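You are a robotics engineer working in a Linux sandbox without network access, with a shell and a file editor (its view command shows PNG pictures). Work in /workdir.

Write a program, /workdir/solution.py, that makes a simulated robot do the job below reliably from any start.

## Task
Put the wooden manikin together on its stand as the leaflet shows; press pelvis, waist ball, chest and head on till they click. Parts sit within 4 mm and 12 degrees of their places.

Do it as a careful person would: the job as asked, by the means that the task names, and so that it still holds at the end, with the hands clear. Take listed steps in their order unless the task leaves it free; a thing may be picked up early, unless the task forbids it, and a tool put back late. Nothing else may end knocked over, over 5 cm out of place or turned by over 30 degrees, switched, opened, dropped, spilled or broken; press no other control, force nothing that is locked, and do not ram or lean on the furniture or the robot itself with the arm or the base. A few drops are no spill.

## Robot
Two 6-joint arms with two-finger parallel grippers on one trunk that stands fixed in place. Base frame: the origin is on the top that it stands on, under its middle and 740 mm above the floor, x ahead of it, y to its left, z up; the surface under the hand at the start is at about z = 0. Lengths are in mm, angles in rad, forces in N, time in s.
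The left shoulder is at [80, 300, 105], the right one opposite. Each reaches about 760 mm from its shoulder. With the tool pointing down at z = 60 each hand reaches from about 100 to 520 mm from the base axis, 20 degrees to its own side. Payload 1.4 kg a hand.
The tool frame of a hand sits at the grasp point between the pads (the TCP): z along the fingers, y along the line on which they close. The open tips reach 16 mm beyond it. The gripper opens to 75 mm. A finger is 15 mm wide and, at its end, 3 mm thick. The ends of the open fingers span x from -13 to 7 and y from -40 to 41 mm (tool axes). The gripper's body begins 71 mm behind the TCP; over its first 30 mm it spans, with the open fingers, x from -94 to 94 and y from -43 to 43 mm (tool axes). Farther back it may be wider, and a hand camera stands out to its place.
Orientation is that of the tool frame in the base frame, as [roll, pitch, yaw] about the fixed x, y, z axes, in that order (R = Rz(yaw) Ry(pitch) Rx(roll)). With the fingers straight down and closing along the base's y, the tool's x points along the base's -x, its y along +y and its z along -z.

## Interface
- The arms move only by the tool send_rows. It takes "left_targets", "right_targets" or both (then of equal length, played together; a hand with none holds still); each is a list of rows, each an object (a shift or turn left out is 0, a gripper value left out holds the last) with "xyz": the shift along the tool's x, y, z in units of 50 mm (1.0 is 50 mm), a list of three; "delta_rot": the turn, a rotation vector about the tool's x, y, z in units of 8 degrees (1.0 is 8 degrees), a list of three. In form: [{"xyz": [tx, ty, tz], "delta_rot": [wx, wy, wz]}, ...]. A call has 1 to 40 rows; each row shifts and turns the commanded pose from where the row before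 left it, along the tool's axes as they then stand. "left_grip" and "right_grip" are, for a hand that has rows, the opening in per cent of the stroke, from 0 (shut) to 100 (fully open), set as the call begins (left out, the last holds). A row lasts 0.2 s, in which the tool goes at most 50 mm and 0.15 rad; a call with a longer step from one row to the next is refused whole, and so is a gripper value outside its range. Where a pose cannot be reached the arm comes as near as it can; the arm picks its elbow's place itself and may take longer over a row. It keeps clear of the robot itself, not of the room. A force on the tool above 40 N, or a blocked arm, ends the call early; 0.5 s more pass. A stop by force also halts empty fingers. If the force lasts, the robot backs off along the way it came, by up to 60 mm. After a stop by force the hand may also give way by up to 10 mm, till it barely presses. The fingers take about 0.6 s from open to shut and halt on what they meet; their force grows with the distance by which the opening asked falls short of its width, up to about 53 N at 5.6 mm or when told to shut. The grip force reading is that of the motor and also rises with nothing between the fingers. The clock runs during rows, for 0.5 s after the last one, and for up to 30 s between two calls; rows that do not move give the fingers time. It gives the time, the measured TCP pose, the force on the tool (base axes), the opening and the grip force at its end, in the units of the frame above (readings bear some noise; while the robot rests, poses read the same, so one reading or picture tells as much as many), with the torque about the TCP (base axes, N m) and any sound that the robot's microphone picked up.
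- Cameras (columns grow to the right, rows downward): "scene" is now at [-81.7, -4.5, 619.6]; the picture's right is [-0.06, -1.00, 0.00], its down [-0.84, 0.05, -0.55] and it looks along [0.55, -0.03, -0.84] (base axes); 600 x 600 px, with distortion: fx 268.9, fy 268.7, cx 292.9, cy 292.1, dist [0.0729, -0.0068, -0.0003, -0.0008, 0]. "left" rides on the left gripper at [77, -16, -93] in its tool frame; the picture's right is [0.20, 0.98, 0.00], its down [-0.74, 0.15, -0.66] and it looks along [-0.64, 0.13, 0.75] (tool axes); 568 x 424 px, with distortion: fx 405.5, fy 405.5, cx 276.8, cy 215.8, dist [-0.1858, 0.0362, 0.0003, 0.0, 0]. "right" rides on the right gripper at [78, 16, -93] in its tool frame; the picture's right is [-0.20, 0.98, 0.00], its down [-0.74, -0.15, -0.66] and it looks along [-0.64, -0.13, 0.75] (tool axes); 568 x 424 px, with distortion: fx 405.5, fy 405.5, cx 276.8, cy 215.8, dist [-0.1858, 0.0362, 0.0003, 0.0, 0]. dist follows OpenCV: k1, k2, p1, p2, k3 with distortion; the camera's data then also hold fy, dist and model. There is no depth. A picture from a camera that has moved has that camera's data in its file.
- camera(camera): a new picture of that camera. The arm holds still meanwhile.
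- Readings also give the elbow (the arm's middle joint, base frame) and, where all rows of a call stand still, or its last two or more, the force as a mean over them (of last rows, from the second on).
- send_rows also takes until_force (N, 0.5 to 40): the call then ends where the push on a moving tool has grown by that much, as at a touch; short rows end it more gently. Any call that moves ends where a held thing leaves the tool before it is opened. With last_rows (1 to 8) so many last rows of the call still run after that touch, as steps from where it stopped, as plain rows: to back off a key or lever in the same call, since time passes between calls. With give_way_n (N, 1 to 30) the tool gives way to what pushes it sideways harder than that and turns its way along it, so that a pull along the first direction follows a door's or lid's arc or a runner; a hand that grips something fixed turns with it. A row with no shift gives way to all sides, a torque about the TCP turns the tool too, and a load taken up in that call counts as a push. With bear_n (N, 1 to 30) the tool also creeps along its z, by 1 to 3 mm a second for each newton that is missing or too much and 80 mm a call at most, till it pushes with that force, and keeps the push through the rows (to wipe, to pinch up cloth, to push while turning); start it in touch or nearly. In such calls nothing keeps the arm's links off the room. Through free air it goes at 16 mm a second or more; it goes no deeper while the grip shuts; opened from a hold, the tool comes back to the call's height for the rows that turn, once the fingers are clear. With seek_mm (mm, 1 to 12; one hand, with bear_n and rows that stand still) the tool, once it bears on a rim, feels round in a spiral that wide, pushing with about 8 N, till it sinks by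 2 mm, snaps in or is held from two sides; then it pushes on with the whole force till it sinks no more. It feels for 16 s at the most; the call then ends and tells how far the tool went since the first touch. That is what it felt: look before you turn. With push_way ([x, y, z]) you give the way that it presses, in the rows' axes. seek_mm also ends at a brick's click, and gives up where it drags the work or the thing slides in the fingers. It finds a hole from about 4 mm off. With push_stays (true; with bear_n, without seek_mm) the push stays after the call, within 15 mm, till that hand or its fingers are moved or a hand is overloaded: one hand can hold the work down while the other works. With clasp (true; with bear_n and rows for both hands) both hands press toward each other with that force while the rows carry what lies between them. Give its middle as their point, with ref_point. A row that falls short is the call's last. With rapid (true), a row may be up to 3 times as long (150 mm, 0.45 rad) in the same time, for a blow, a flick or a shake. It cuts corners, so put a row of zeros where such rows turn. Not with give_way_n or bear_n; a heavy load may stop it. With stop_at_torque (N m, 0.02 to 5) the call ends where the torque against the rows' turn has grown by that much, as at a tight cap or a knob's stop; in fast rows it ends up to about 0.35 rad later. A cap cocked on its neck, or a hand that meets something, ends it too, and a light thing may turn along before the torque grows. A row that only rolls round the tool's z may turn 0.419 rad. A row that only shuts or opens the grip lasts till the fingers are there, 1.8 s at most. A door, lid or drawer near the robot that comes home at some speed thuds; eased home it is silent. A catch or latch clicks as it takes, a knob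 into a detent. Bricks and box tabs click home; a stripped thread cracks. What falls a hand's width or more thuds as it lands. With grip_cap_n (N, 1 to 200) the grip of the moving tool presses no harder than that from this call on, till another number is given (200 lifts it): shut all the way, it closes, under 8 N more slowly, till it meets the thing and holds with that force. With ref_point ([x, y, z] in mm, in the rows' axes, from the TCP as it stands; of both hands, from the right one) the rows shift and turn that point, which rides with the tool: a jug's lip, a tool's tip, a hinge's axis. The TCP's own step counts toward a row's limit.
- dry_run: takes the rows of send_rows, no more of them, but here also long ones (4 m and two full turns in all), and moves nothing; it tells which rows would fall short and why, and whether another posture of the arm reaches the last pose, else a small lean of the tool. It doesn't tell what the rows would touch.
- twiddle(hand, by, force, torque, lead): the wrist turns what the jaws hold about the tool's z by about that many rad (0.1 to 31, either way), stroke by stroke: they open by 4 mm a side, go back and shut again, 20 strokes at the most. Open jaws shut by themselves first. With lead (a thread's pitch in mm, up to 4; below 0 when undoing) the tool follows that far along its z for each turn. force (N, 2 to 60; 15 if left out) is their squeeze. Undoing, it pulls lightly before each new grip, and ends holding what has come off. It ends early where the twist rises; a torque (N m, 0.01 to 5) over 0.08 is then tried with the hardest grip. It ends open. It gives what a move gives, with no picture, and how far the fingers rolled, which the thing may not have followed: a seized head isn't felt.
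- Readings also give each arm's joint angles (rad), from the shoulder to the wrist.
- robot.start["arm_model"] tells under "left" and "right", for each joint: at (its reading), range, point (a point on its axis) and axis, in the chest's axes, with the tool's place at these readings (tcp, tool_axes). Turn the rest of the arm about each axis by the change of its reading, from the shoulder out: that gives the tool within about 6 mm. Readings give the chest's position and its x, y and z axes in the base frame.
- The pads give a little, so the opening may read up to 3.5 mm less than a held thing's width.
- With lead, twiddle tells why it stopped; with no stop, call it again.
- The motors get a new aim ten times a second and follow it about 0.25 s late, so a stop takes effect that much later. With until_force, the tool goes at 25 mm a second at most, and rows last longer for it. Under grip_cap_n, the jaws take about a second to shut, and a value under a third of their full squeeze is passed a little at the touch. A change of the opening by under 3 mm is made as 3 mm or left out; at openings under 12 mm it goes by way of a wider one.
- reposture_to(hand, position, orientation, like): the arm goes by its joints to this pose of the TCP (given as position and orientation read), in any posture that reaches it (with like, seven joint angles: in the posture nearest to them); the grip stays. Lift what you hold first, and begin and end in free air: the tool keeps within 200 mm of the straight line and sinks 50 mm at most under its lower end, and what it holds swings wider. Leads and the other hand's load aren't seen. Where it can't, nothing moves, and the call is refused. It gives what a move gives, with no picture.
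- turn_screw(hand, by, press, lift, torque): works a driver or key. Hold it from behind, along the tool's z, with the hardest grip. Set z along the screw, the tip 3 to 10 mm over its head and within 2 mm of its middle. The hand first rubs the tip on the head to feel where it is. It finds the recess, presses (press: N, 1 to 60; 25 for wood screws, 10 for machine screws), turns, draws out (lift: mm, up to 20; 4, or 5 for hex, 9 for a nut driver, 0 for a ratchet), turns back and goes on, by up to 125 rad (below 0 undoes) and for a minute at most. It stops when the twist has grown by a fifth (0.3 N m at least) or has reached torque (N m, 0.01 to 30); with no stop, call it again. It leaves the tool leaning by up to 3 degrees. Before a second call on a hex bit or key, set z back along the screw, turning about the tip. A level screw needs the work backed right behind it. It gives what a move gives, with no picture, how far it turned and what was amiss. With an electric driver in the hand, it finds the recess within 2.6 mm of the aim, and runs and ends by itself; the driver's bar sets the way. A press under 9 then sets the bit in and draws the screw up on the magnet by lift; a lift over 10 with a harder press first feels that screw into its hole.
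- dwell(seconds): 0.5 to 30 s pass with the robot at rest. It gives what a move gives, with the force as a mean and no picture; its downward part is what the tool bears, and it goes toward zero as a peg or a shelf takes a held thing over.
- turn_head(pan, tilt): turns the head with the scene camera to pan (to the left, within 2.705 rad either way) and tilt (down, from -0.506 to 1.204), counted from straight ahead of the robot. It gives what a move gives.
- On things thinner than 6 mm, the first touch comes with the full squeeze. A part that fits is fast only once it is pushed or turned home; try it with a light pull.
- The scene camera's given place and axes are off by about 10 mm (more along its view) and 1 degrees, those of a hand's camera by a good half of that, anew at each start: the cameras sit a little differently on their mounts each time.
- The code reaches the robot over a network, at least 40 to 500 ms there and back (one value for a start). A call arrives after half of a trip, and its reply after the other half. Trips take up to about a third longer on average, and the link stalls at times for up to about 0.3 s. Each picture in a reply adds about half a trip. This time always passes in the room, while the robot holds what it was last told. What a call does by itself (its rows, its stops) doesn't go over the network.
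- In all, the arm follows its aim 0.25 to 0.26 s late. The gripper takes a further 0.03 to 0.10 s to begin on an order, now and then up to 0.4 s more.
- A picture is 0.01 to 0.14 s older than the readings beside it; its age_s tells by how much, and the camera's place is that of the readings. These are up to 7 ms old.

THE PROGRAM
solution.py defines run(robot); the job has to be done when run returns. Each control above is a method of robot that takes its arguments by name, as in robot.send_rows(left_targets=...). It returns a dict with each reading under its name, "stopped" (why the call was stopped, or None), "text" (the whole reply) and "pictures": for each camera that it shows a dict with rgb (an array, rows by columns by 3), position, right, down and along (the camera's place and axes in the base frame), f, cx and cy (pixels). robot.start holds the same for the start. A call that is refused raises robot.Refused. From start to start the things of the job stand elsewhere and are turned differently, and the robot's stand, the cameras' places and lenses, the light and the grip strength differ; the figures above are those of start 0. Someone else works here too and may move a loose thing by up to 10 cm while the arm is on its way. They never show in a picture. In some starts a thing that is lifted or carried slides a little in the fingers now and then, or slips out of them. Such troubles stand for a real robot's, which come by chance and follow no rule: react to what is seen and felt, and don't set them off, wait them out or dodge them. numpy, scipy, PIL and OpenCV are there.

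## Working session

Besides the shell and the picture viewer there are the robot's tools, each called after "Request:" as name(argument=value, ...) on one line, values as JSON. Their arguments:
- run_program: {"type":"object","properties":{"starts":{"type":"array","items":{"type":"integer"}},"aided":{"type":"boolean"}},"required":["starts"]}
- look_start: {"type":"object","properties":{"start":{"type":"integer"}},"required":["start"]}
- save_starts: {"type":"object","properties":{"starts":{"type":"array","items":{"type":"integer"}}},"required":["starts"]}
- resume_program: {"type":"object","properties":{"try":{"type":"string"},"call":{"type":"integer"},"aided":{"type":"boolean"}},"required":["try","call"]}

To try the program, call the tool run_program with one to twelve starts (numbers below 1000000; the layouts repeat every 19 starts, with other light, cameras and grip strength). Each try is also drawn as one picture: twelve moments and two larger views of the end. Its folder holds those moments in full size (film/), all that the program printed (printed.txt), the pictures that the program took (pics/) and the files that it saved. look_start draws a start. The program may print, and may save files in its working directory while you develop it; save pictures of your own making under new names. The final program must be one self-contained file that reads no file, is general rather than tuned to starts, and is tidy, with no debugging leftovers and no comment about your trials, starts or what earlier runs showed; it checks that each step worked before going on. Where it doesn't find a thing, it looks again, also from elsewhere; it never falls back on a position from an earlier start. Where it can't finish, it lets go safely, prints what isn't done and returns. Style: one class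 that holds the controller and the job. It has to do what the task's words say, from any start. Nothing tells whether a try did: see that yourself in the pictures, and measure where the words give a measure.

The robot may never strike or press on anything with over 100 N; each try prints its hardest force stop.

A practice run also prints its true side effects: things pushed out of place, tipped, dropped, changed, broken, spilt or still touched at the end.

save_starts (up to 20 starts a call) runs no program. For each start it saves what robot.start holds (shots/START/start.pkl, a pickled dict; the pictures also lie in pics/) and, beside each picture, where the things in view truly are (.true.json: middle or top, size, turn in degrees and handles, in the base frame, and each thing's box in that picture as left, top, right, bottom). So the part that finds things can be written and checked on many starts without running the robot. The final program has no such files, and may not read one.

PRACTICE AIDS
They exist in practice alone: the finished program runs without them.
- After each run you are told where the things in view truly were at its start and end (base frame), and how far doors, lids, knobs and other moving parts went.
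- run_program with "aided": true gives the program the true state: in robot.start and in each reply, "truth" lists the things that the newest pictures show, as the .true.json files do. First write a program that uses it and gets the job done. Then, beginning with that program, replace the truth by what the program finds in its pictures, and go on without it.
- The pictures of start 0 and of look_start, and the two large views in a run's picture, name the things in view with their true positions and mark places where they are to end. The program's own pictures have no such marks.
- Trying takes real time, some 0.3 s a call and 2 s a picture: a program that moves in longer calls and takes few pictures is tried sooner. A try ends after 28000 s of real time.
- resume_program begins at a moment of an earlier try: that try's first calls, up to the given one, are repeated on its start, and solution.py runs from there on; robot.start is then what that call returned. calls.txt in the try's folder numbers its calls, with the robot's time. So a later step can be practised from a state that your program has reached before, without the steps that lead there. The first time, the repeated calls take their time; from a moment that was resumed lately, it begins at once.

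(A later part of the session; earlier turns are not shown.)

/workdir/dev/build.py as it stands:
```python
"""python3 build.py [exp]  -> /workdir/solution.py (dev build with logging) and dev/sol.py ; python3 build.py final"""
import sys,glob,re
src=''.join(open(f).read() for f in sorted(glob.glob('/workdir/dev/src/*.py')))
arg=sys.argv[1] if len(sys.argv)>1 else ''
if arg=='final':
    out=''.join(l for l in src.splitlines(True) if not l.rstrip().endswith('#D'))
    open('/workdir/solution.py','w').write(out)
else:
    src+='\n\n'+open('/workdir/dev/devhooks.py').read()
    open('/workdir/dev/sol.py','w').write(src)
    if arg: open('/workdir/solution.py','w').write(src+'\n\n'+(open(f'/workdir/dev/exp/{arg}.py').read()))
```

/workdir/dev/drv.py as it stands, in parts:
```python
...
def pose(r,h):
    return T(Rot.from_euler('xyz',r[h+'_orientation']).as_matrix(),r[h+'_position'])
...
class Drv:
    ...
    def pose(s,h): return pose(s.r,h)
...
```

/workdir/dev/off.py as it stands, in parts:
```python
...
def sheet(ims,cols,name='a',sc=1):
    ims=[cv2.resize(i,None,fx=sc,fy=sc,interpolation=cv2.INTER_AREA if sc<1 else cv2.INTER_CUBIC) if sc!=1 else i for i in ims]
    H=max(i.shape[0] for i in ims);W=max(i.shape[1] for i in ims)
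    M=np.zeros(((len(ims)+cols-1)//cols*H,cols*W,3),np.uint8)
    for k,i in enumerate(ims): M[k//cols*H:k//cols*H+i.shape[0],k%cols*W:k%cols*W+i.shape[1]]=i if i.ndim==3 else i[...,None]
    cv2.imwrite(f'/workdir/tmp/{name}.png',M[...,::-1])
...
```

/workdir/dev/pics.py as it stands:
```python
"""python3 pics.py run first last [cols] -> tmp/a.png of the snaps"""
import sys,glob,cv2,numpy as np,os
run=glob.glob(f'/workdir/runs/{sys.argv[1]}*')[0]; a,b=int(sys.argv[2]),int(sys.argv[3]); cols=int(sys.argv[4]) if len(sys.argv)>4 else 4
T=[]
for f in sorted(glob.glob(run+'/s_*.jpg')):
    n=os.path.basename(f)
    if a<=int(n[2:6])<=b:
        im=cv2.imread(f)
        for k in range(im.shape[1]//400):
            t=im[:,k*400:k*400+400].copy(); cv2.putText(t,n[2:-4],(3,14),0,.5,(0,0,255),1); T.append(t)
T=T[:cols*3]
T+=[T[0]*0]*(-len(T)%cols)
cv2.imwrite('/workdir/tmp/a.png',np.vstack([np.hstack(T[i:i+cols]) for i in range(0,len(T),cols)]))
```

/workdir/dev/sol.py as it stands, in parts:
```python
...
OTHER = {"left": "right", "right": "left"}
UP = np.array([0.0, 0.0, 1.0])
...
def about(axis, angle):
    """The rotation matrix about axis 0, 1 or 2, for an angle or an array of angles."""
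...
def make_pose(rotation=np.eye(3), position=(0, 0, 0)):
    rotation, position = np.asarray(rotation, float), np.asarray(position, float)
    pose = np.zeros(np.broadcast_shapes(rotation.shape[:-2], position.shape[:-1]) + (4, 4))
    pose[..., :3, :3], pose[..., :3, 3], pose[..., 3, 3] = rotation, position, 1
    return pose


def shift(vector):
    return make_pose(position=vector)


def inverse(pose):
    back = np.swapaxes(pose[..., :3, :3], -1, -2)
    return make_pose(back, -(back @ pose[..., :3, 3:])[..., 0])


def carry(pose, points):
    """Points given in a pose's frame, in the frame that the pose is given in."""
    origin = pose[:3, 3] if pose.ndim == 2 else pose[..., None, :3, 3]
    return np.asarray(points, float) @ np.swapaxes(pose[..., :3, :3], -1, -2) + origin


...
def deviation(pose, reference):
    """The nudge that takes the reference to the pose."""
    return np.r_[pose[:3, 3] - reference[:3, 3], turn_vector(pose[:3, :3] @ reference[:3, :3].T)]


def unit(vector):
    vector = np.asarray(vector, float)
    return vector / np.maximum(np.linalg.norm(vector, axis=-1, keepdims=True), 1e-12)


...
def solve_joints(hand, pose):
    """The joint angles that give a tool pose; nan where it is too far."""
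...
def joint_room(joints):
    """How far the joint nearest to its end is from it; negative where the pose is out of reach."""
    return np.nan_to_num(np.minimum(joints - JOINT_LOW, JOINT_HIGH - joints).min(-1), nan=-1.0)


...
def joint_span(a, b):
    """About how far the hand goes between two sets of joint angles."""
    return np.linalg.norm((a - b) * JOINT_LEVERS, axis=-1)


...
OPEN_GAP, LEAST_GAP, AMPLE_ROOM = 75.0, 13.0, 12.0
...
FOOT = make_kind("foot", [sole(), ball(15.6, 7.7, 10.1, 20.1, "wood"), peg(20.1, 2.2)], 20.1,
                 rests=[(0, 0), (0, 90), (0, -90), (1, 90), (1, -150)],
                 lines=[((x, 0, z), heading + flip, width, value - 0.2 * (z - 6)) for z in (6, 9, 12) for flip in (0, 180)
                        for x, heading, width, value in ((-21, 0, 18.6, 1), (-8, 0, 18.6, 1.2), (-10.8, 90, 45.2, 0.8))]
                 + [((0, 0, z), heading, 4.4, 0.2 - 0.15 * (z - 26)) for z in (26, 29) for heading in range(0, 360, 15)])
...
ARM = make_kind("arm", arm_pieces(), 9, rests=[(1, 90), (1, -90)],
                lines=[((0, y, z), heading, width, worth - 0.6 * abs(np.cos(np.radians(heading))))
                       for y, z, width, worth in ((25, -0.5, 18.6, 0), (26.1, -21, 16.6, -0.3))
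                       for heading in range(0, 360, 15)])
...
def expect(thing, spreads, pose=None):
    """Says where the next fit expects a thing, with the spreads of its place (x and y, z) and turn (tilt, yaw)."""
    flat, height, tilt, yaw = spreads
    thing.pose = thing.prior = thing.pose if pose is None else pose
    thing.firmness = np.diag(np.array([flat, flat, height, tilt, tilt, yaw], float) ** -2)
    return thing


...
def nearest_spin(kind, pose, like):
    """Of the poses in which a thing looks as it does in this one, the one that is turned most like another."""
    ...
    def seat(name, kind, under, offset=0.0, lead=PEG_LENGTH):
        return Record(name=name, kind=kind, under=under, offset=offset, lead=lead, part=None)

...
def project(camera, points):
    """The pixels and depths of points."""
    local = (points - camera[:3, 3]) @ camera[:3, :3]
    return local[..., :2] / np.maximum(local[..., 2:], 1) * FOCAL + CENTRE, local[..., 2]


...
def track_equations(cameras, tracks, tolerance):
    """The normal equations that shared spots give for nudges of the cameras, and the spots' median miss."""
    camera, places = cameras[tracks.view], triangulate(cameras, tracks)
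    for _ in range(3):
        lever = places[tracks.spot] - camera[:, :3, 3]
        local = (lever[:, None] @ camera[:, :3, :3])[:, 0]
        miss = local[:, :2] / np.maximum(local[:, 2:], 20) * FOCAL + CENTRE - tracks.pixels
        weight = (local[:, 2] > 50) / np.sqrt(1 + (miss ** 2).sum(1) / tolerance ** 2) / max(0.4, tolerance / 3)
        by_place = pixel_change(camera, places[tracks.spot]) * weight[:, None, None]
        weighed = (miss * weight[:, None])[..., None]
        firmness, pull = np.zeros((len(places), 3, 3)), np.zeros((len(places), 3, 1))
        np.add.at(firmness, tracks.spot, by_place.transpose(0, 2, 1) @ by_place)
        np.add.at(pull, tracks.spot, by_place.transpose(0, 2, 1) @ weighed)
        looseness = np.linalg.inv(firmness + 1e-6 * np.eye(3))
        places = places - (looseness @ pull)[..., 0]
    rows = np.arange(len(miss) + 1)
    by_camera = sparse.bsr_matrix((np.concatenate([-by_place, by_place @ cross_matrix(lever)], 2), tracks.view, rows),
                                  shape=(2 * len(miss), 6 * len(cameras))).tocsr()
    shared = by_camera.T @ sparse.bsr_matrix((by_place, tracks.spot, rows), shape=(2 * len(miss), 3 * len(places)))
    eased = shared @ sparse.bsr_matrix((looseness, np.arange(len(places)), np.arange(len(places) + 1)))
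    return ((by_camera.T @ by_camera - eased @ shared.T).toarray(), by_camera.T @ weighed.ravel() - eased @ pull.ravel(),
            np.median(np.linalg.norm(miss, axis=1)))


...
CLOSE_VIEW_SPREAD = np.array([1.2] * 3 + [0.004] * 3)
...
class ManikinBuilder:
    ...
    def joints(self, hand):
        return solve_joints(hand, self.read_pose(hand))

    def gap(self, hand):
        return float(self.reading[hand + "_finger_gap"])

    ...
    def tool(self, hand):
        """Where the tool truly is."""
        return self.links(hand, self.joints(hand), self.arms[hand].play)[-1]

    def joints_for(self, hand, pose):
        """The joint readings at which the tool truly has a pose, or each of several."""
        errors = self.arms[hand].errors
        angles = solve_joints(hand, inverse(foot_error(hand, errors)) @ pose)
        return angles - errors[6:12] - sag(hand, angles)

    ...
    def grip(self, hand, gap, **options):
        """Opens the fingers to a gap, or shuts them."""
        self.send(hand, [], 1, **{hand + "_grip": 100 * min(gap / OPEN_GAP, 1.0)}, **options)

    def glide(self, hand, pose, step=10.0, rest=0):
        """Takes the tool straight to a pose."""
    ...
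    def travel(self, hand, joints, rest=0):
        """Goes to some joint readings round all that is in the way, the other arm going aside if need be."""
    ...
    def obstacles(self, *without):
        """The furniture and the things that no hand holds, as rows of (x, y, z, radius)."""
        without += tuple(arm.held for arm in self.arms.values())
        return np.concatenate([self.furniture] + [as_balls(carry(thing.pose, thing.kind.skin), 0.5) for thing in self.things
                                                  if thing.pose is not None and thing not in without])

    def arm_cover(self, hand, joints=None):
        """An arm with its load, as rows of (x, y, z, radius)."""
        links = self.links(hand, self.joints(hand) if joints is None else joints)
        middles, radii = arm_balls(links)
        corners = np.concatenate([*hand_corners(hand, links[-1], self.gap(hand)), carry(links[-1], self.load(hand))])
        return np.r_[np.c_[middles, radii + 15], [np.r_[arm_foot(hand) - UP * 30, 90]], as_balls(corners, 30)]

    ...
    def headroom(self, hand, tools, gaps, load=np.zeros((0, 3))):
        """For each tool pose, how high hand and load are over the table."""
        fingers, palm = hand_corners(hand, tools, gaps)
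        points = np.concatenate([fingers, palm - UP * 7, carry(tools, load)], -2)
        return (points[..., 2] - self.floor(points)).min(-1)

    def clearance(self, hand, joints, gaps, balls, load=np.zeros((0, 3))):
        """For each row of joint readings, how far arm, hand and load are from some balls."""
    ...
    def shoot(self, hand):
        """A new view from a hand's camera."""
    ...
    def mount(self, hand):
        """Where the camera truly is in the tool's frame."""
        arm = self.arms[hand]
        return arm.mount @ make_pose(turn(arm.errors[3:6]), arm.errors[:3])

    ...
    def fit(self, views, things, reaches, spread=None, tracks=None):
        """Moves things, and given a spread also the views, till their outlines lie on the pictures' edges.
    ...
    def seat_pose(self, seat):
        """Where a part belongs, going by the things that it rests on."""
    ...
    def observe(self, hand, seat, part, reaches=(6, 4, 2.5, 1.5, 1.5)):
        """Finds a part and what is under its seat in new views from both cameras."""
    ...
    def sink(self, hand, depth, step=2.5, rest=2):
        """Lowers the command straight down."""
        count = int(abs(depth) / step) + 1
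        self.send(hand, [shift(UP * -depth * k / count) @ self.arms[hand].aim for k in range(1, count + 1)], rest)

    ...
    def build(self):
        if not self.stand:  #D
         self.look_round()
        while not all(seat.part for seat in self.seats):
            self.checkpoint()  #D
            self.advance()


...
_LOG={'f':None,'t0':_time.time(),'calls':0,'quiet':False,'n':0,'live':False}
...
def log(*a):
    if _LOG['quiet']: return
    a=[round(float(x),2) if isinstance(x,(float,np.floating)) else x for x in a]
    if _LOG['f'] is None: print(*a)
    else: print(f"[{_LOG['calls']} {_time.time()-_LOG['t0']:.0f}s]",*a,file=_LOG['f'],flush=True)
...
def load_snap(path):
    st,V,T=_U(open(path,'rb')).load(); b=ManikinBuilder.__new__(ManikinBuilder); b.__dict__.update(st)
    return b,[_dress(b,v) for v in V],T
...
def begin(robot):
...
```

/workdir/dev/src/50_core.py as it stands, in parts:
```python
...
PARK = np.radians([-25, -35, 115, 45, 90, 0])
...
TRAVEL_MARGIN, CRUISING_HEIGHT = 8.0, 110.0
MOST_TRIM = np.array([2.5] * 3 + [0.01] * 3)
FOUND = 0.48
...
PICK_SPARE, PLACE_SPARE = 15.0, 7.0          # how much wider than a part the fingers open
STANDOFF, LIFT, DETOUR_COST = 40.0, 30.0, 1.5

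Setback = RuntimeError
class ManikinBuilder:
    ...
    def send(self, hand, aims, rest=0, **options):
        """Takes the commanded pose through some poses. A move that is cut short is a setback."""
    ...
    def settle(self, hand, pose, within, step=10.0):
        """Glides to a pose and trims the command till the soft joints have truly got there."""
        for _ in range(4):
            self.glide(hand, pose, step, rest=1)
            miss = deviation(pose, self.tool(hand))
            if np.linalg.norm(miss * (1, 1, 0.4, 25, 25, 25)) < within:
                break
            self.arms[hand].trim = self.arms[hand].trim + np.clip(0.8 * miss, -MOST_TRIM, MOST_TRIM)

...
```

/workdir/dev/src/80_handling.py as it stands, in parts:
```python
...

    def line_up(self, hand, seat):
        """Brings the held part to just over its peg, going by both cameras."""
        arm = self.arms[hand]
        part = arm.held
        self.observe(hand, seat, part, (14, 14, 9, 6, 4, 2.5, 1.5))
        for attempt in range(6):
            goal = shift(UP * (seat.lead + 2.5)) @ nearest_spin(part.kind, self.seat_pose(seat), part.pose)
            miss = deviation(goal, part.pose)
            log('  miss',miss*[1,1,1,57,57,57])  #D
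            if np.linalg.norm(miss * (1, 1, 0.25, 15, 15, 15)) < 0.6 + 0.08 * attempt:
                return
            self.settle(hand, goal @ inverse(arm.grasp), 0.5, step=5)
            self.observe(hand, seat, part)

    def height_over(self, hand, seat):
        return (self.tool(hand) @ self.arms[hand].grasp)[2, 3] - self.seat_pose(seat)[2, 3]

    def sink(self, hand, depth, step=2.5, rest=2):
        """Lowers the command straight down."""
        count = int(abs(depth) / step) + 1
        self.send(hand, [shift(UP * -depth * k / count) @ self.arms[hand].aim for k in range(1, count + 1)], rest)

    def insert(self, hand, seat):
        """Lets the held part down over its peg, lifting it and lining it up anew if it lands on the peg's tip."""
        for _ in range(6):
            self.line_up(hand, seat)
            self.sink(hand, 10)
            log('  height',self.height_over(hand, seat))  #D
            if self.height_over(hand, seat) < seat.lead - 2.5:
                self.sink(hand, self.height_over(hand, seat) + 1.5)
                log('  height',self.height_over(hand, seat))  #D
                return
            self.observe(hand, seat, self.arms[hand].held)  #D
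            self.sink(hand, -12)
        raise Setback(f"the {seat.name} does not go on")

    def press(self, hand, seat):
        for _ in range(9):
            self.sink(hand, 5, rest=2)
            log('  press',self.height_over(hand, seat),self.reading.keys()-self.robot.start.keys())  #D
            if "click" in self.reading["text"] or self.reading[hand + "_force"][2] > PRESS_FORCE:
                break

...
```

```bash
cd /workdir/dev; cat > exp/insp.py <<'E'
def inspect(self,hand,tag,point=(0,0,0),dirs=((0,0,-1),(0.5,0,-1),(0,0.5,-1))):
    arm=self.arms[hand]; other=OTHER[hand]; part=arm.held; ch=np.random.default_rng(1); self.grip(other,OPEN_GAP)
    for n,d in enumerate(dirs):
        N=60000; R=Rotation.random(N,random_state=2).as_matrix(); P=ch.uniform((240,-80,190),(380,80,330),(N,3))
        poses=make_pose(R,P)@shift(-np.array(point,float)); tools=poses@inverse(arm.grasp); way=-(R@unit(d))
        side=unit(np.cross(way,ch.normal(size=(N,3)))); C=make_pose(np.stack([side,np.cross(way,side),way],-1)@about(0,-0.25),P-way*ch.uniform(150,175,(N,1)))
        t2=C@inverse(self.mount(other)); q1=solve_joints(hand,tools); q2=solve_joints(other,t2)
        k=np.nonzero((joint_room(q1)>0.15)&(joint_room(q2)>0.15))[0]; q1=self.joints_for(hand,tools[k]); q2=self.joints_for(other,t2[k])
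        for i in (joint_span(q1,self.joints(hand))+joint_span(q2,self.joints(other))).argsort()[:400]:
            ob=self.obstacles()
            if self.clearance(other,q2[i:i+1],75.,np.r_[ob,self.arm_cover(hand,q1[i])])[0]>=8 and self.clearance(hand,q1[i:i+1],self.gap(hand),ob)[0]>=8 and min(self.headroom(hand,tools[k[i]],20.),self.headroom(other,t2[k[i]],75.))>60: break
        else: log('no pose'); continue
        try:
            self.travel(hand,q1[i]); self.travel(other,q2[i],rest=4)
        except Setback as e: log(e); continue
        views=[self.shoot(other),self.shoot(hand)]
        self.fit(views,[expect(part,(2,2,0.05,0.05),self.tool(hand)@arm.grasp)],[12,12,8,5,3,2,1.5],CLOSE_VIEW_SPREAD); log('insp',part.support)
        self.snap(f'{tag}{n}',views,[part],carry(part.pose,point),25)
E
cat exp/insp.py > exp/i1.py; cat >> exp/i1.py <<'E'
def run(robot):
    b=begin(robot)
    try: inspect(b,'left','foot')
    except Exception: log(_tb.format_exc())
E
python3 build.py i1
cat > t17.py <<'E'
from off import *
"""rectify the plane z=h of the part"""
ims=[]
for f in sorted(glob.glob(f'/workdir/runs/{sys.argv[1]}*/v_*{sys.argv[2]}*.pkl')):
    b,V,T=load_snap(f); v=V[0]; t=T[0]; half=float(sys.argv[3]); h=float(sys.argv[4]) if len(sys.argv)>4 else 0
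    g=np.linspace(-half,half,501); X,Y=np.meshgrid(g,g); uv=project(v.pose,carry(t.pose,np.c_[X.ravel(),Y.ravel(),0*X.ravel()+h]))[0].reshape(501,501,2).astype(np.float32)
    im=cv2.remap(v.rgb,uv,None,cv2.INTER_CUBIC); im=(255*(im/255.)**0.6).astype(np.uint8)
    for a in range(-int(half),int(half)+1):
        for c in range(-int(half),int(half)+1):
            x,y=int(round((a+half)/half*250)),int(round((c+half)/half*250))
            if a==0 or c==0 or (a%5==0 and c%5==0): cv2.circle(im,(x,y),2 if a%5==0 and c%5==0 else 1,(0,255,255),-1)
    ims.append(im); print(f,carry(inverse(t.pose),v.pose[:3,3]),t.support)
sheet(ims,3)
E
```

```text
(no output)
```

Request:
resume_program(try="014_start0", call=84)

```text
start 0: the program ran to its end; ended at 191 s after 13 calls; force stops 0; side effects: mk foot0 is still touched; picture: runs/017_start0/film.png
truly, at the start (base frame, mm): manikin foot middle [224.0, 218.0, 25.0], turned 157.0 degrees; manikin shin middle [381.0, 49.0, 44.0], turned -43.0 degrees; manikin thigh middle [231.0, 35.0, 46.0], turned -99.0 degrees; manikin foot middle [468.0, 127.0, 25.0], turned -140.0 degrees; manikin shin middle [215.0, 95.0, 44.0], turned -165.0 degrees; manikin thigh middle [221.0, -139.0, 46.0], turned 63.0 degrees; manikin arm middle [425.0, 211.0, 88.0], turned 90.0 degrees; manikin arm middle [425.0, -281.0, 88.0], turned -90.0 degrees; manikin pelvis middle [148.0, -69.0, 21.0], turned -13.0 degrees; manikin waist ball middle [307.0, -177.0, 26.0], turned -152.0 degrees; manikin chest middle [440.0, -23.0, 27.0], turned 173.0 degrees; manikin head middle [196.0, -292.0, 17.0], turned -118.0 degrees; folded orange t-shirt middle [335.0, 432.0, 31.0], turned -89.0 degrees; folded orange t-shirt middle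 [343.0, 437.0, 10.0], turned -91.0 degrees; blue towel middle [329.0, -541.0, 27.0], its own corners [[376.0, -579.0, 7.0], [429.0, -474.0, 9.0], [271.0, -449.0, 7.0], [244.0, -633.0, 50.0]], 24% lying open; white tray middle [370.0, -540.0, 13.0], turned -90.0 degrees
truly, at the end (base frame, mm): manikin foot middle [308.0, 54.0, 285.0], turned 7.0 degrees; manikin shin middle [381.0, 49.0, 44.0], turned -43.0 degrees; manikin thigh middle [231.0, 35.0, 46.0], turned -99.0 degrees; manikin foot middle [468.0, 127.0, 25.0], turned -140.0 degrees; manikin shin middle [215.0, 95.0, 44.0], turned -165.0 degrees; manikin thigh middle [221.0, -139.0, 46.0], turned 63.0 degrees; manikin arm middle [425.0, 211.0, 88.0], turned 90.0 degrees; manikin arm middle [425.0, -281.0, 88.0], turned -90.0 degrees; manikin pelvis middle [148.0, -69.0, 21.0], turned -13.0 degrees; manikin waist ball middle [307.0, -177.0, 26.0], turned -152.0 degrees; manikin chest middle [440.0, -23.0, 27.0], turned 173.0 degrees; manikin head middle [196.0, -292.0, 17.0], turned -118.0 degrees; manikin stand middle [335.0, -40.0, 94.0], turned -90.0 degrees; manikin kit board middle [460.0, -40.0, 72.0], turned -90.0 degrees; manikin leaflet middle [607.0, -40.0, 142.0], turned -90.0 degrees; folded orange t-shirt middle [335.0, 432.0, 31.0], turned -89.0 degrees
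```

```bash
cd /workdir/dev; export OMP_NUM_THREADS=1 OPENBLAS_NUM_THREADS=1; tail -4 ../runs/017*/log.txt | cut -c1-200; python3 t17.py 017 foot 15
```

```text
[93 17s] insp 0.69
[94 19s]   mv l 5  at [298.2  62.7 273.5] lag [ 0.7 -0.  -4.8] F [-0.2, 0.9, -1.9] gap 3.8 33.2  
[95 21s]   mv r 8  at [302.7 -39.7 297.3] lag [-1.4 -1.5  0.1] F [-1.9, 0.3, -1.0] gap 75.0 0.1  
[97 23s] insp 0.7
/workdir/runs/017_start0/v_0089_foot0.pkl [  -2.96    2.65 -167.9 ] 0.6966209697264348
/workdir/runs/017_start0/v_0093_foot1.pkl [  70.12   -0.72 -142.09] 0.685844798169362
/workdir/runs/017_start0/v_0097_foot2.pkl [  -0.89   79.62 -154.43] 0.6957263918367923
```

View /workdir/tmp/a.png

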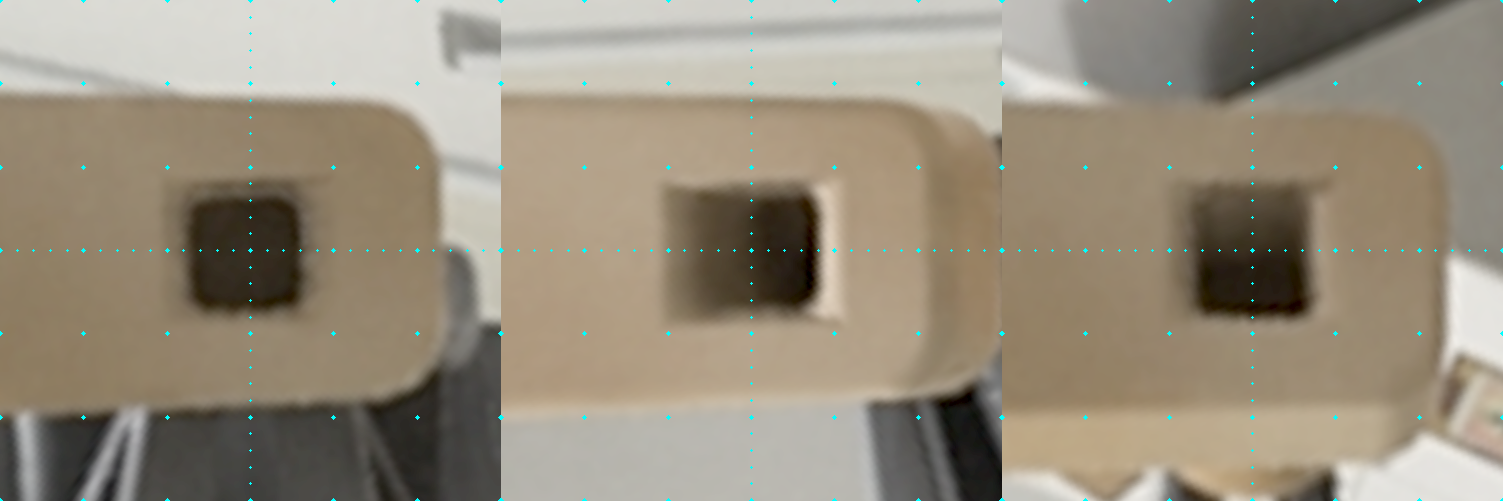

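```bash
cd /workdir/dev; cat > exp/j3.py <<'E'
def _ins(self,hand,seat):
    arm=self.arms[hand]; part=arm.held
    _LOG['quiet']=True
    self.observe(hand, seat, part, (14, 14, 9, 6, 4, 2.5, 1.5))
    goal=nearest_spin(part.kind, self.seat_pose(seat), part.pose)
    self.glide(hand,shift(UP*13)@goal@inverse(arm.grasp),step=3,rest=2); self.observe(hand,seat,part)
    _LOG['quiet']=False
    for k in range(14):
        self.sink(hand,1.5,rest=1)
        if k%2: 
            _LOG['quiet']=True; self.observe(hand,seat,part); _LOG['quiet']=False
            log('   seen',deviation(part.pose,self.seat_pose(seat))*[1,1,1,57,57,57])
        log('   est',deviation(self.tool(hand)@arm.grasp,self.seat_pose(seat))*[1,1,1,57,57,57],(self.joints(hand)-solve_joints(hand,arm.aim))*1000)
    raise Exception('done')
ManikinBuilder.insert=_ins
def run(robot):
    b=begin(robot)
    try: b.build()
    except Exception: log(_tb.format_exc()[-100:])
E
python3 build.py j3
```

```text
(no output)
```

Request:
resume_program(try="014_start0", call=84)

```text
start 0: the program ran to its end; ended at 202 s after 36 calls; force stops 0; side effects: mk foot0 is still touched; picture: runs/018_start0/film.png
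truly, at the start (base frame, mm): manikin foot middle [224.0, 218.0, 25.0], turned 157.0 degrees; manikin shin middle [381.0, 49.0, 44.0], turned -43.0 degrees; manikin thigh middle [231.0, 35.0, 46.0], turned -99.0 degrees; manikin foot middle [468.0, 127.0, 25.0], turned -140.0 degrees; manikin shin middle [215.0, 95.0, 44.0], turned -165.0 degrees; manikin thigh middle [221.0, -139.0, 46.0], turned 63.0 degrees; manikin arm middle [425.0, 211.0, 88.0], turned 90.0 degrees; manikin arm middle [425.0, -281.0, 88.0], turned -90.0 degrees; manikin pelvis middle [148.0, -69.0, 21.0], turned -13.0 degrees; manikin waist ball middle [307.0, -177.0, 26.0], turned -152.0 degrees; manikin chest middle [440.0, -23.0, 27.0], turned 173.0 degrees; manikin head middle [196.0, -292.0, 17.0], turned -118.0 degrees; folded orange t-shirt middle [335.0, 432.0, 31.0], turned -89.0 degrees; folded orange t-shirt middle [343.0, 437.0, 10.0], turned -91.0 degrees; blue towel middle [329.0, -541.0, 27.0], its own corners [[376.0, -579.0, 7.0], [429.0, -474.0, 9.0], [271.0, -449.0, 7.0], [244.0, -633.0, 50.0]], 24% lying open; white tray middle [370.0, -540.0, 13.0], turned -90.0 degrees
truly, at the end (base frame, mm): manikin foot middle [324.0, -22.0, 43.0], turned -90.0 degrees; manikin shin middle [381.0, 49.0, 44.0], turned -43.0 degrees; manikin thigh middle [231.0, 35.0, 46.0], turned -99.0 degrees; manikin foot middle [468.0, 127.0, 25.0], turned -140.0 degrees; manikin shin middle [215.0, 95.0, 44.0], turned -165.0 degrees; manikin thigh middle [221.0, -139.0, 46.0], turned 63.0 degrees; manikin arm middle [425.0, 211.0, 88.0], turned 90.0 degrees; manikin arm middle [425.0, -281.0, 88.0], turned -90.0 degrees; manikin pelvis middle [148.0, -69.0, 21.0], turned -13.0 degrees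; manikin waist ball middle [307.0, -177.0, 26.0], turned -152.0 degrees; manikin chest middle [440.0, -23.0, 27.0], turned 173.0 degrees; manikin head middle [196.0, -292.0, 17.0], turned -118.0 degrees; manikin stand middle [335.0, -40.0, 94.0], turned -90.0 degrees; manikin kit board middle [460.0, -40.0, 72.0], turned -90.0 degrees; manikin leaflet middle [607.0, -40.0, 142.0], turned -90.0 degrees; folded orange t-shirt middle [335.0, 432.0, 31.0], turned -89.0 degrees
```

```bash
cd /workdir/dev; tail -42 ../runs/018*/log.txt | cut -c1-130; python3 pics.py 018 100 125 4
```

```text
[86 6s]   mv l 18  at [332.3 -24.4  83.1] lag [-0.8 -1.8  0.9] F [-3.1, 3.5, 1.4] gap 3.8 32.8  
[87 13s]   mv r 21  at [229.  -87.7  92.7] lag [-1.7 -0.9  3.1] F [-0.1, -0.5, 1.1] gap 75.0 0.1  
[93 18s]   mv l 2  at [333.3 -22.7  74. ] lag [-0.7  0.5  0.6] F [-1.3, 0.8, 0.1] gap 3.8 33.1  
[93 18s]    est [-1.    0.29 12.24  0.4   0.08  0.37] [-0.46 -3.3   1.22  2.69 -0.61  2.56]
[94 19s]   mv l 2  at [334.1 -23.1  72.3] lag [0.1 0.1 0.4] F [-0.9, 0.2, 0.2] gap 3.8 33.0  
[96 21s]    seen [-0.34 -0.11 10.79  0.32  0.13  0.59]
[96 21s]    est [-0.34 -0.11 10.79  0.32  0.13  0.59] [-0.5  -0.66 -0.98  1.25  0.28  2.6 ]
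[97 22s]   mv l 2  at [333.9 -23.1  71.6] lag [-0.1  0.   1.2] F [0.1, -0.6, 0.3] gap 3.8 32.5  
[97 22s]    est [-0.43 -0.2  10.1   0.22  0.05  0.58] [-0.37 -3.17  0.07  0.25 -0.64  3.13]
[98 23s]   mv l 2  at [334.  -23.1  70.3] lag [-0.2 -0.2  1.3] F [0.0, -1.0, 1.2] gap 3.8 32.5  
[100 24s]    seen [-0.45 -0.06  8.49  0.27  0.01  0.98]
[100 24s]    est [-0.45 -0.06  8.49  0.27  0.01  0.98] [ 0.72 -4.3   1.41 -1.92  1.09  3.89]
[101 25s]   mv l 2  at [334.  -23.2  69.2] lag [-0.2 -0.3  1.7] F [-0.2, 0.0, 1.9] gap 3.8 33.3  
[101 25s]    est [-0.43 -0.22  7.37  0.18 -0.06  0.91] [ 0.34 -5.15  1.95 -3.01 -0.76  2.83]
[102 27s]   mv l 2  at [334.4 -23.5  68.9] lag [ 0.  -0.8  2.8] F [0.8, 0.1, 0.9] gap 3.8 32.9  
[104 29s]    seen [ 0.18 -0.6   7.08  0.28 -0.05  0.77]
[104 29s]    est [ 0.18 -0.6   7.08  0.28 -0.05  0.77] [ 1.75 -6.79 -0.24 -2.06  1.78  5.58]
[105 31s]   mv l 2  at [334.5 -23.8  68.6] lag [ 0.2 -1.   4.1] F [1.6, -0.9, 1.3] gap 3.8 33.3  
[105 31s]    est [ 0.38 -0.84  6.86  0.24 -0.09  0.71] [ 1.49 -7.96 -3.93  2.51  0.5   4.45]
[106 34s]   mv l 2  at [334.1 -24.   68.5] lag [ 0.1 -1.   5.5] F [1.5, -0.6, 3.1] gap 3.8 33.0  
[108 35s]    seen [ 0.16 -0.6   6.97  0.59  0.38  0.25]
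[108 35s]    est [ 0.16 -0.6   6.97  0.59  0.38  0.25] [ -0.5  -10.24  -4.49   3.5   -5.63   4.52]
[109 38s]   mv l 2  at [334.2 -24.6  68.3] lag [ 0.1 -1.7  6.8] F [0.7, -0.5, 2.9] gap 3.8 32.7  
[109 38s]    est [ 0.3  -1.37  6.83  0.3   0.24  0.22] [ -0.02 -12.99  -3.09  -1.45  -7.85   6.7 ]
[110 40s]   mv l 2  at [334.1 -25.   68. ] lag [ 0.3 -1.9  8. ] F [0.0, -0.3, 4.0] gap 3.8 32.6  
[112 42s]    seen [-0.07 -0.48  6.69  3.23  0.27 -0.34]
[112 42s]    est [-0.07 -0.48  6.69  3.23  0.27 -0.34] [ -1.58 -15.51  -1.28  -5.77 -12.77   6.35]
[113 44s]   mv l 2  at [334.2 -25.   67.9] lag [ 0.4 -1.9  9.4] F [-0.8, 0.2, 2.9] gap 3.8 33.3  
[113 44s]    est [-0.02 -0.47  6.58  3.23  0.34 -0.43] [ -2.28 -16.45  -6.74   2.88 -14.74   4.42]
[114 47s]   mv l 2  at [334.1 -25.2  67.8] lag [ 0.  -2.4 10.8] F [-1.1, 0.3, 4.2] gap 3.8 32.8  
[116 49s]    seen [-0.16 -0.73  6.79  2.61  0.66 -0.4 ]
[116 49s]    est [-0.16 -0.73  6.79  2.61  0.66 -0.4 ] [ -0.58 -19.88  -7.48   3.69 -13.33   9.96]
[117 51s]   mv l 2  at [334.  -25.5  67.7] lag [ 0.  -2.6 12.2] F [-1.1, 1.3, 4.6] gap 3.8 32.6  
[117 51s]    est [-0.26 -1.04  6.68  2.51  0.72 -0.45] [ -1.1  -21.59 -10.42   7.65 -15.84  10.71]
[118 54s]   mv l 2  at [333.8 -25.8  61.3] lag [-0.5 -3.1  7.3] F [0.1, 0.8, 2.2] gap 3.8 32.8  
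[120 56s]    seen [-0.87 -0.67  1.01  2.81  0.54 -1.37]
[120 56s]    est [-0.87 -0.67  1.01  2.81  0.54 -1.37] [ -0.27 -10.36  -4.2   -5.48 -18.1   12.27]
[120 56s] ~~^^^^^^^^^^^^
  File "solution.py", line 1691, in _ins
    raise Exception('done')
Exception: done
```

```bash
cd /workdir/dev; python3 - <<'E'
p='src/80_handling.py'; s=open(p).read()
a=s.index("    def line_up"); b=s.index("    def press")
s=s[:a]+'''    def line_up(self, hand, seat):
        """Brings the held part to just over its peg, going by both cameras."""
        arm = self.arms[hand]
        part = arm.held
        self.observe(hand, seat, part, (14, 14, 9, 6, 4, 2.5, 1.5))
        for attempt in range(5):
            goal = shift(UP * (seat.lead + HOVER)) @ nearest_spin(part.kind, self.seat_pose(seat), part.pose)
            miss = deviation(goal, part.pose)
            log('  miss',miss*[1,1,1,57,57,57])  #D
            if attempt and np.linalg.norm(miss * (1, 1, 0.2, 12, 12, 12)) < 0.7 + 0.1 * attempt:
                return
            self.settle(hand, goal @ inverse(arm.grasp), 0.8, step=4)
            self.observe(hand, seat, part)

    def height_over(self, hand, seat):
        return (self.tool(hand) @ self.arms[hand].grasp)[2, 3] - self.seat_pose(seat)[2, 3]

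    def sink(self, hand, depth, step=2.5, stir=0.0):
        """Lowers the command. With a radius to stir by, it circles on the way, so that chamfers slide."""
        count = int(abs(depth) / step) + 1
        shares = np.arange(1, count + 1) / count
        circles = about(2, np.arange(count) * 1.3 + self.chance.uniform(0, 7))[..., 0]
        ways = circles * stir * np.sqrt(np.sin(np.pi * shares).clip(0))[:, None] - np.outer(shares, UP * depth)
        self.send(hand, shift(ways) @ self.arms[hand].aim, 1)

    def insert(self, hand, seat):
        """Lets the held part down over its peg, lifting it and lining it up anew if it stays on the peg's tip."""
        arm = self.arms[hand]
        for _ in range(6):
            self.line_up(hand, seat)
            above = arm.aim
            for depth, step, stir in ((self.height_over(hand, seat) - seat.lead + 5, 1.0, 0), (3, 0.3, 2), (4, 0.3, 3.5)):
                self.sink(hand, depth, step, stir)
                log('  height',self.height_over(hand, seat),deviation(self.tool(hand)@arm.grasp,self.seat_pose(seat))[:2])  #D
                if self.height_over(hand, seat) < seat.lead - 3:
                    break
            else:
                self.observe(hand, seat, arm.held)  #D
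                self.send(hand, [shift(UP * 3) @ above], 1)
                continue
            for stir in (1, 2, 3):
                if self.height_over(hand, seat) > 1.2:
                    self.sink(hand, max(self.height_over(hand, seat), 3) + 1, 0.8, stir)
                    log('  deeper',self.height_over(hand, seat),deviation(self.tool(hand)@arm.grasp,self.seat_pose(seat))[:2])  #D
            return
        raise Setback(f"the {seat.name} does not go on")

'''+s[b:]
s=s.replace("self.sink(hand, 5, rest=2)","self.sink(hand, 6)")
open(p,'w').write(s)
p='src/50_core.py'; s=open(p).read()
s=s.replace("STANDOFF, LIFT, DETOUR_COST = 40.0, 30.0, 1.5","STANDOFF, LIFT, HOVER, DETOUR_COST = 40.0, 30.0, 3.0, 1.5")
s=s.replace("MOST_TRIM = np.array([2.5] * 3 + [0.01] * 3)","MOST_TRIM = np.array([2.0] * 3 + [0.0] * 3)")
s=s.replace("for _ in range(4):\n            self.glide(hand, pose, step, rest=1)","for _ in range(3):\n            self.glide(hand, pose, step, rest=1)")
s=s.replace("miss * (1, 1, 0.4, 25, 25, 25)","miss[:3] * (1, 1, 0.35)").replace("0.8 * miss","0.6 * miss")
open(p,'w').write(s)
E
cat exp/insp.py > exp/i2.py; cat >> exp/i2.py <<'E'
_adv=ManikinBuilder.advance
def adv(self):
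    for h,a in self.arms.items():
        if a.held and a.held.kind is not FOOT and a.held.kind.name not in self.__dict__.setdefault('inspected',[]):
            self.inspected.append(a.held.kind.name)
            if a.held.kind is ARM: inspect(self,h,'arm',(0,0,-3),((0,0,-1),(1,0,-0.2),(0,-1,-0.3)))
            else: inspect(self,h,a.held.kind.name[:5],dirs=((0,0,-1),(0.5,0,-1)))
            self.travel(OTHER[h],PARK); return
    _adv(self)
ManikinBuilder.advance=adv
def run(robot):
    b=begin(robot)
    try: b.build()
    except Exception: log(_tb.format_exc())
E
python3 build.py i2
cat > lg.sh <<'E'
#!/bin/bash
# lg.sh run first last [pattern to drop]
f=$(ls -d /workdir/runs/$1*| head -1)/log.txt
awk -v a=${2:-0} -v b=${3:-99999} '{ if (match($0,/^\[[0-9]+ /)) n=substr($0,2,RLENGTH-2)+0; if (n>=a && n<=b) print }' $f | grep -Ev "${4:-   mv |    obs |    views|CHECKP}" | tr -s ' ' | cut -c1-${W:-170}
E
chmod +x lg.sh
```

```text
(no output)
```

Request:
resume_program(try="014_start0", call=84)

```text
start 0: the program ran to its end; ended at 651 s after 333 calls; force stops 0; side effects: none; picture: runs/019_start0/film.png
truly, at the start (base frame, mm): manikin foot middle [224.0, 218.0, 25.0], turned 157.0 degrees; manikin shin middle [381.0, 49.0, 44.0], turned -43.0 degrees; manikin thigh middle [231.0, 35.0, 46.0], turned -99.0 degrees; manikin foot middle [468.0, 127.0, 25.0], turned -140.0 degrees; manikin shin middle [215.0, 95.0, 44.0], turned -165.0 degrees; manikin thigh middle [221.0, -139.0, 46.0], turned 63.0 degrees; manikin arm middle [425.0, 211.0, 88.0], turned 90.0 degrees; manikin arm middle [425.0, -281.0, 88.0], turned -90.0 degrees; manikin pelvis middle [148.0, -69.0, 21.0], turned -13.0 degrees; manikin waist ball middle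 [307.0, -177.0, 26.0], turned -152.0 degrees; manikin chest middle [440.0, -23.0, 27.0], turned 173.0 degrees; manikin head middle [196.0, -292.0, 17.0], turned -118.0 degrees; folded orange t-shirt middle [335.0, 432.0, 31.0], turned -89.0 degrees; folded orange t-shirt middle [343.0, 437.0, 10.0], turned -91.0 degrees; blue towel middle [329.0, -541.0, 27.0], its own corners [[376.0, -579.0, 7.0], [429.0, -474.0, 9.0], [271.0, -449.0, 7.0], [244.0, -633.0, 50.0]], 24% lying open; white tray middle [370.0, -540.0, 13.0], turned -90.0 degrees
truly, at the end (base frame, mm): manikin foot middle [325.0, -21.0, 43.0], turned -90.0 degrees; manikin shin middle [335.0, -59.0, 82.0], turned 58.0 degrees; manikin thigh middle [336.0, -21.0, 142.0], turned -173.0 degrees; manikin foot middle [325.0, -60.0, 43.0], turned -90.0 degrees; manikin shin middle [336.0, -21.0, 82.0], turned 110.0 degrees; manikin thigh middle [335.0, -59.0, 142.0], turned 145.0 degrees; manikin arm middle [425.0, 211.0, 88.0], turned 90.0 degrees; manikin arm middle [425.0, -281.0, 88.0], turned -90.0 degrees; manikin pelvis middle [335.0, -40.0, 188.0], turned 90.0 degrees; manikin waist ball middle [287.0, -108.0, 26.0], turned -176.0 degrees; manikin chest middle [440.0, -23.0, 27.0], turned 173.0 degrees; manikin head middle [196.0, -292.0, 17.0], turned -118.0 degrees; manikin stand middle [335.0, -40.0, 94.0], turned -90.0 degrees; manikin kit board middle [460.0, -40.0, 72.0], turned -90.0 degrees; blue towel middle [329.0, -541.0, 27.0], its own corners [[376.0, -579.0, 7.0], [429.0, -474.0, 9.0], [271.0, -449.0, 7.0], [244.0, -633.0, 50.0]], 24% lying open; white tray middle [370.0, -540.0, 13.0], turned -90.0 degrees
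```

```bash
cd /workdir/dev; ./lg.sh 019 | head -130
```

```text
[84 0s] resumed /workdir/runs/014_start0/ck_0084.pkl 170.8 170.9 [([297.4, 164.2, 63.5], [297.6, 164.4, 63.5]), ([306.2, -414.5, 248.4], [306.2, -414.5, 248.4])]
[84 0s] placing costs [0.26 inf] 0.26
[85 1s] watch 50 [2.61 2.62 2.77] [(array([ 0.93, 0.32, -0.2 ]), np.float64(228.0))] [ 0.12 -0.97 -0.22]
[89 14s] miss [ 1.62 1.2 -10.57 0.81 -0.38 -0.53]
[92 17s] miss [-0.34 0.02 0.09 -0.23 -0.08 -0.66]
[93 19s] height 6.77 [-0.32 0.08]
[94 24s] height 1.77 [-0.11 0.08]
[95 28s] deeper 0.13 [ 0.2 -0.74]
[97 30s] seated [-0.37 -0.1 -0.11 -0.07 0.06 1.24]
[102 36s] left [-0.21 0.04 -0.01 -0.57 0.17 1.1 ]
[102 38s] PLAN foot left 4.21 [476.79 107.06 9.21] [301.88 129.36 9. ] [-1.75 -1.75 36.61] [ 0.22 0.22 -0.95]
[105 44s] close look foot [-0.9 -0.26 1.21 -0.4 -0.21 -0.19] 0.61
[112 56s] in hand [ 0.26 -0.66 0.06 0.01 0.39 0.88] 0.73
[112 57s] placing costs [inf inf inf inf] 1.93
[114 64s] in hand [-0.18 0.05 0.43 -0.08 0.06 0.66] 0.67
[121 76s] put down [ 1.54 0.39 1.45 0.65 -0.69 -0.44] 0.63
[121 76s] PLAN foot right 1.96 [303.41 129.75 10.45] [332.63 -67.25 26.83] [ 2.3 -8.6 32.47] [-0.21 0.78 -0.59]
[125 84s] close look foot [ 0.78 2.76 -1.02 -2.27 2.93 -3.35] 0.55
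[132 95s] in hand [-2.86 -0.78 -0.08 1.27 -1.93 2.15] 0.57
[132 95s] placing costs [3.58] 3.58
[133 97s] watch 50 [3.14 3.17 3.28] [(array([ 0.77, -0.53, -0.37]), np.float64(229.0))] [-0.08 0.92 -0.37]
[137 114s] miss [ 0.25 -0.9 -11.77 0.63 -0.02 -0.22]
[141 117s] miss [-0.05 -0.43 -0.54 0.2 0.77 -1.84]
[142 121s] height 3.76 [ 0.65 -0.37]
[143 125s] deeper 0.26 [ 0.43 -0.07]
[145 127s] seated [ 0.3 -0.07 0.39 2.1 -0.3 2.54]
[150 134s] left [ 0.04 -0.1 0.05 0.82 0.21 2.55]
[150 134s] PLAN shin left 0.39 [216.29 89.03 8.98] [333.99 -29.04 46.96] [-0.79 0.17 35.59] [ 0.79 -0.17 -0.59]
[153 138s] close look shin [ 1.29 -0.26 0.61 0.05 0.74 -2.68] 0.64
[159 146s] in hand [-1.04 -0.22 0.19 -0.77 -1.58 -0.31] 0.65
[164 159s] insp 0.68
[168 166s] insp 0.73
[169 172s] placing costs [0.18 inf] 0.18
[170 173s] watch 50 [2.39 2.55 2.61] [(array([ 0.97, 0.22, -0.08]), np.float64(208.0))] [ 0. -0.96 -0.28]
[174 190s] miss [ -1.59 -4.31 -10.58 -1.48 -0.02 0. ]
[179 195s] miss [ 1.94 -0.43 1.75 -1.02 -0.22 -0. ]
[184 199s] miss [-0.23 1.98 -0.7 -0.1 0.24 -0. ]
[187 201s] miss [-0.36 0.75 0.2 -0.21 0.15 0. ]
[188 205s] height 7.37 [-0.94 0.46]
[189 212s] deeper -0.3 [-0.15 0.04]
[191 214s] seated [ 0.32 -0.01 0.37 0.22 -0.29 0. ]
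[196 221s] left [-0.08 -0.36 -0.05 -0.04 -0.08 0. ]
[196 221s] PLAN shin right 0.72 [381.1 39.09 9.01] [332.57 -68.42 46.96] [-3.7 1.65 37.94] [ 0.74 -0.33 -0.59]
[200 229s] close look shin [ 1.07 0.43 0.02 0.33 0.35 -4.37] 0.58
[207 238s] in hand [ 0.4 0.87 0.01 1.23 -1.36 0.32] 0.43
[207 238s] placing costs [0.39] 0.39
[208 240s] watch 50 [2.5 2.53 2.58] [(array([ 0.87, -0.48, 0.04]), np.float64(209.0))] [ 0.23 0.9 -0.37]
[212 259s] miss [ 0.61 9.01 -9.76 6.85 -0.63 -0. ]
[215 262s] miss [ 0.57 0.93 -0.4 1.24 -0.46 0. ]
[220 266s] miss [ 1.04 1.49 0.89 0.62 -0.21 0. ]
[225 271s] miss [-1.54 0.69 -1.89 0.51 -0.31 0. ]
[229 275s] miss [-0.2 0.63 1.08 0.37 -0.19 -0. ]
[230 277s] height 7.49 [ 0.16 -0.11]
[231 284s] deeper 0.37 [0.69 0.24]
[233 285s] seated [ 0.16 -0.01 0.77 -0.13 -0.34 0. ]
[238 292s] left [-0.27 0.11 -0.02 -0.13 0.2 -0. ]
[238 293s] PLAN thigh left 0.44 [230.96 28.72 9.15] [334.11 -29.3 105.16] [-0.79 0.17 39.59] [ 0.79 -0.17 -0.59]
[241 296s] close look thigh [-0.06 -0.51 0.11 0.12 0.89 -3.71] 0.58
[248 306s] in hand [ 0.73 0.91 0.03 1.72 -1.34 -0.32] 0.57
[253 318s] insp 0.67
[257 325s] insp 0.69
[258 330s] placing costs [0.19 0.19] 0.19
[259 332s] watch 50 [2.21 2.22 2.26] [(array([ 0.98, 0.17, -0.12]), np.float64(195.0))] [ 0.01 -0.96 -0.29]
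[263 349s] miss [ 0.93 -0.5 -6.83 0.36 -0.03 -0. ]
[268 354s] miss [ 0.03 -1.3 1.13 -0.1 -0.05 -0. ]
[273 358s] miss [-1.11 0.65 0.48 -0.11 -0.1 0. ]
[278 363s] miss [ 0.3 0.08 2.05 -0.31 -0.34 0. ]
[279 366s] height 9.05 [-0.39 0.18]
[280 372s] height 4.74 [-0.94 0.93]
[281 377s] deeper 0.16 [-1.51 -0.23]
[283 379s] seated [-0.3 -0.14 0.04 0.19 0.09 0. ]
[288 387s] left [ 0.3 -0.22 -0.4 0.05 0.03 -0. ]
[288 387s] PLAN thigh right 0.68 [ 216.92 -145.2 8.94] [332.78 -67.76 105.34] [-0.81 0. 39.59] [ 0.81 0. -0.59]
[291 391s] close look thigh [ 0.28 1.52 0.36 0.34 0.52 -2.09] 0.49
[297 402s] in hand [-0.1 0.69 0.49 1.12 -0.44 -0.1 ] 0.51
[297 402s] placing costs [0.49] 0.49
[298 404s] watch 50 [2.25 2.26 2.32] [(array([ 0.91, -0.42, -0.07]), np.float64(207.0))] [ 0.22 0.89 -0.41]
[302 421s] miss [ 5.59 2.41 -12.18 0.54 -0.36 -0. ]
[307 427s] miss [-1.66 2.84 -0.14 0.82 -0.32 -0. ]
[312 433s] miss [-0.57 -0.44 1.35 0.33 -0.45 0. ]
[313 435s] height 8.26 [-0.13 -0.28]
[314 441s] height 4.19 [-0.83 -1.01]
[315 446s] deeper 1.72 [ 0.28 -0.34]
[316 451s] deeper 0.19 [1.58 1.49]
[318 453s] seated [ 0.53 -0.05 0.31 0.79 -0.73 -0. ]
[323 460s] left [ 0.63 -0.24 -0.04 -0.09 -0.25 -0. ]
[323 460s] PLAN pelvis left 2.31 [145.63 -73.94 -1.92] [332.8 -48.39 167.12] [ 5.35 -0. 20.95] [-0.67 0. -0.74]
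[326 466s] close look pelvis [-0.46 -0.86 1.02 1.89 -0.29 0.56] 0.57
[333 473s] in hand [-0. 0.96 0.13 2.49 -0.42 -0.72] 0.55
[338 489s] insp 0.64
[342 497s] insp 0.65
[343 502s] placing costs [0.75] 0.75
[344 503s] watch 50 [2.07 2.09 2.17] [(array([-0.09, 0.99, 0.09]), np.float64(203.0))] [ 0.95 0.09 -0.28]
[348 518s] miss [-2.41 -1.49 -6.17 -0.23 -1.79 0.43]
[353 526s] miss [-1.94 -0.99 4.45 -0.51 -1.24 0.17]
[358 530s] miss [ 0.6 -0.57 -2.2 -0.49 0.65 -0.76]
[363 535s] miss [-0.35 0.01 0.17 -0.21 -1.39 -0.22]
[364 540s] height 9.37 [ 1.81 -1.26]
[365 546s] height 9.5 [ 2.68 -1.82]
[366 554s] height 9.76 [ 5.31 -2.36]
[371 560s] miss [-3.56 0.03 -3.31 -0.21 -2.64 0.13]
[376 565s] miss [-0.3 -1.02 -1.04 -0.22 -0.2 -0.24]
[381 569s] miss [-0.36 -1.31 -1.26 -0.51 -0.36 -0.61]
[386 574s] miss [ 0.59 1.18 0.98 -0.2 -0.68 0.49]
[389 576s] miss [ 3.36 0.06 0.29 -0.34 -0.68 0.72]
[395 584s] height 8.88 [ 1.61 -1.08]
[396 592s] height 6.07 [ 2.36 -0.25]
[397 599s] deeper 0.99 [ 2.9 -0.95]
[399 601s] seated [ 3.1 0.15 0.98 -0.5 3.4 1.09]
[400 605s] press -0.66 {"left joints allow a turn about the tool's z of"}
[401 608s] press -1.0 {"left joints allow a turn about the tool's z of"}
[402 612s] press -1.27 {"left joints allow a turn about the tool's z of"}
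[403 616s] press -2.71 {"left joints allow a turn about the tool's z of", 'heard'}
[404 619s] press -3.55 {"left joints allow a turn about the tool's z of"}
[405 624s] press -4.03 {"left joints allow a turn about the tool's z of"}
[406 628s] press -4.3 {"left joints allow a turn about the tool's z of"}
[407 632s] press -4.94 {"left joints allow a turn about the tool's z of"}
[408 636s] press -5.41 {"left joints allow a turn about the tool's z of"}
[413 648s] left [ 5.85 -0.24 -7.6 -3.3 -2.15 1.76]
[413 648s] PLAN waist ball left 1.41 [ 302.08 -185.21 8.77] [333.21 -47.12 189.91] [-3.63 0.77 17.85] [ 0.73 -0.15 -0.67]
[417 657s] close look waist ball [ 0.75 1.24 0.94 -0.11 0.47 -0.19] 0.04
[417 657s] Traceback (most recent call last):
 File "solution.py", line 1719, in run
 try: b.build()
 ~~~~~~~^^
 File "solution.py", line 1595, in build
 self.advance()
 ~~~~~~~~~~~~^^
 File "solution.py", line 1715, in adv
 _adv(self)
```

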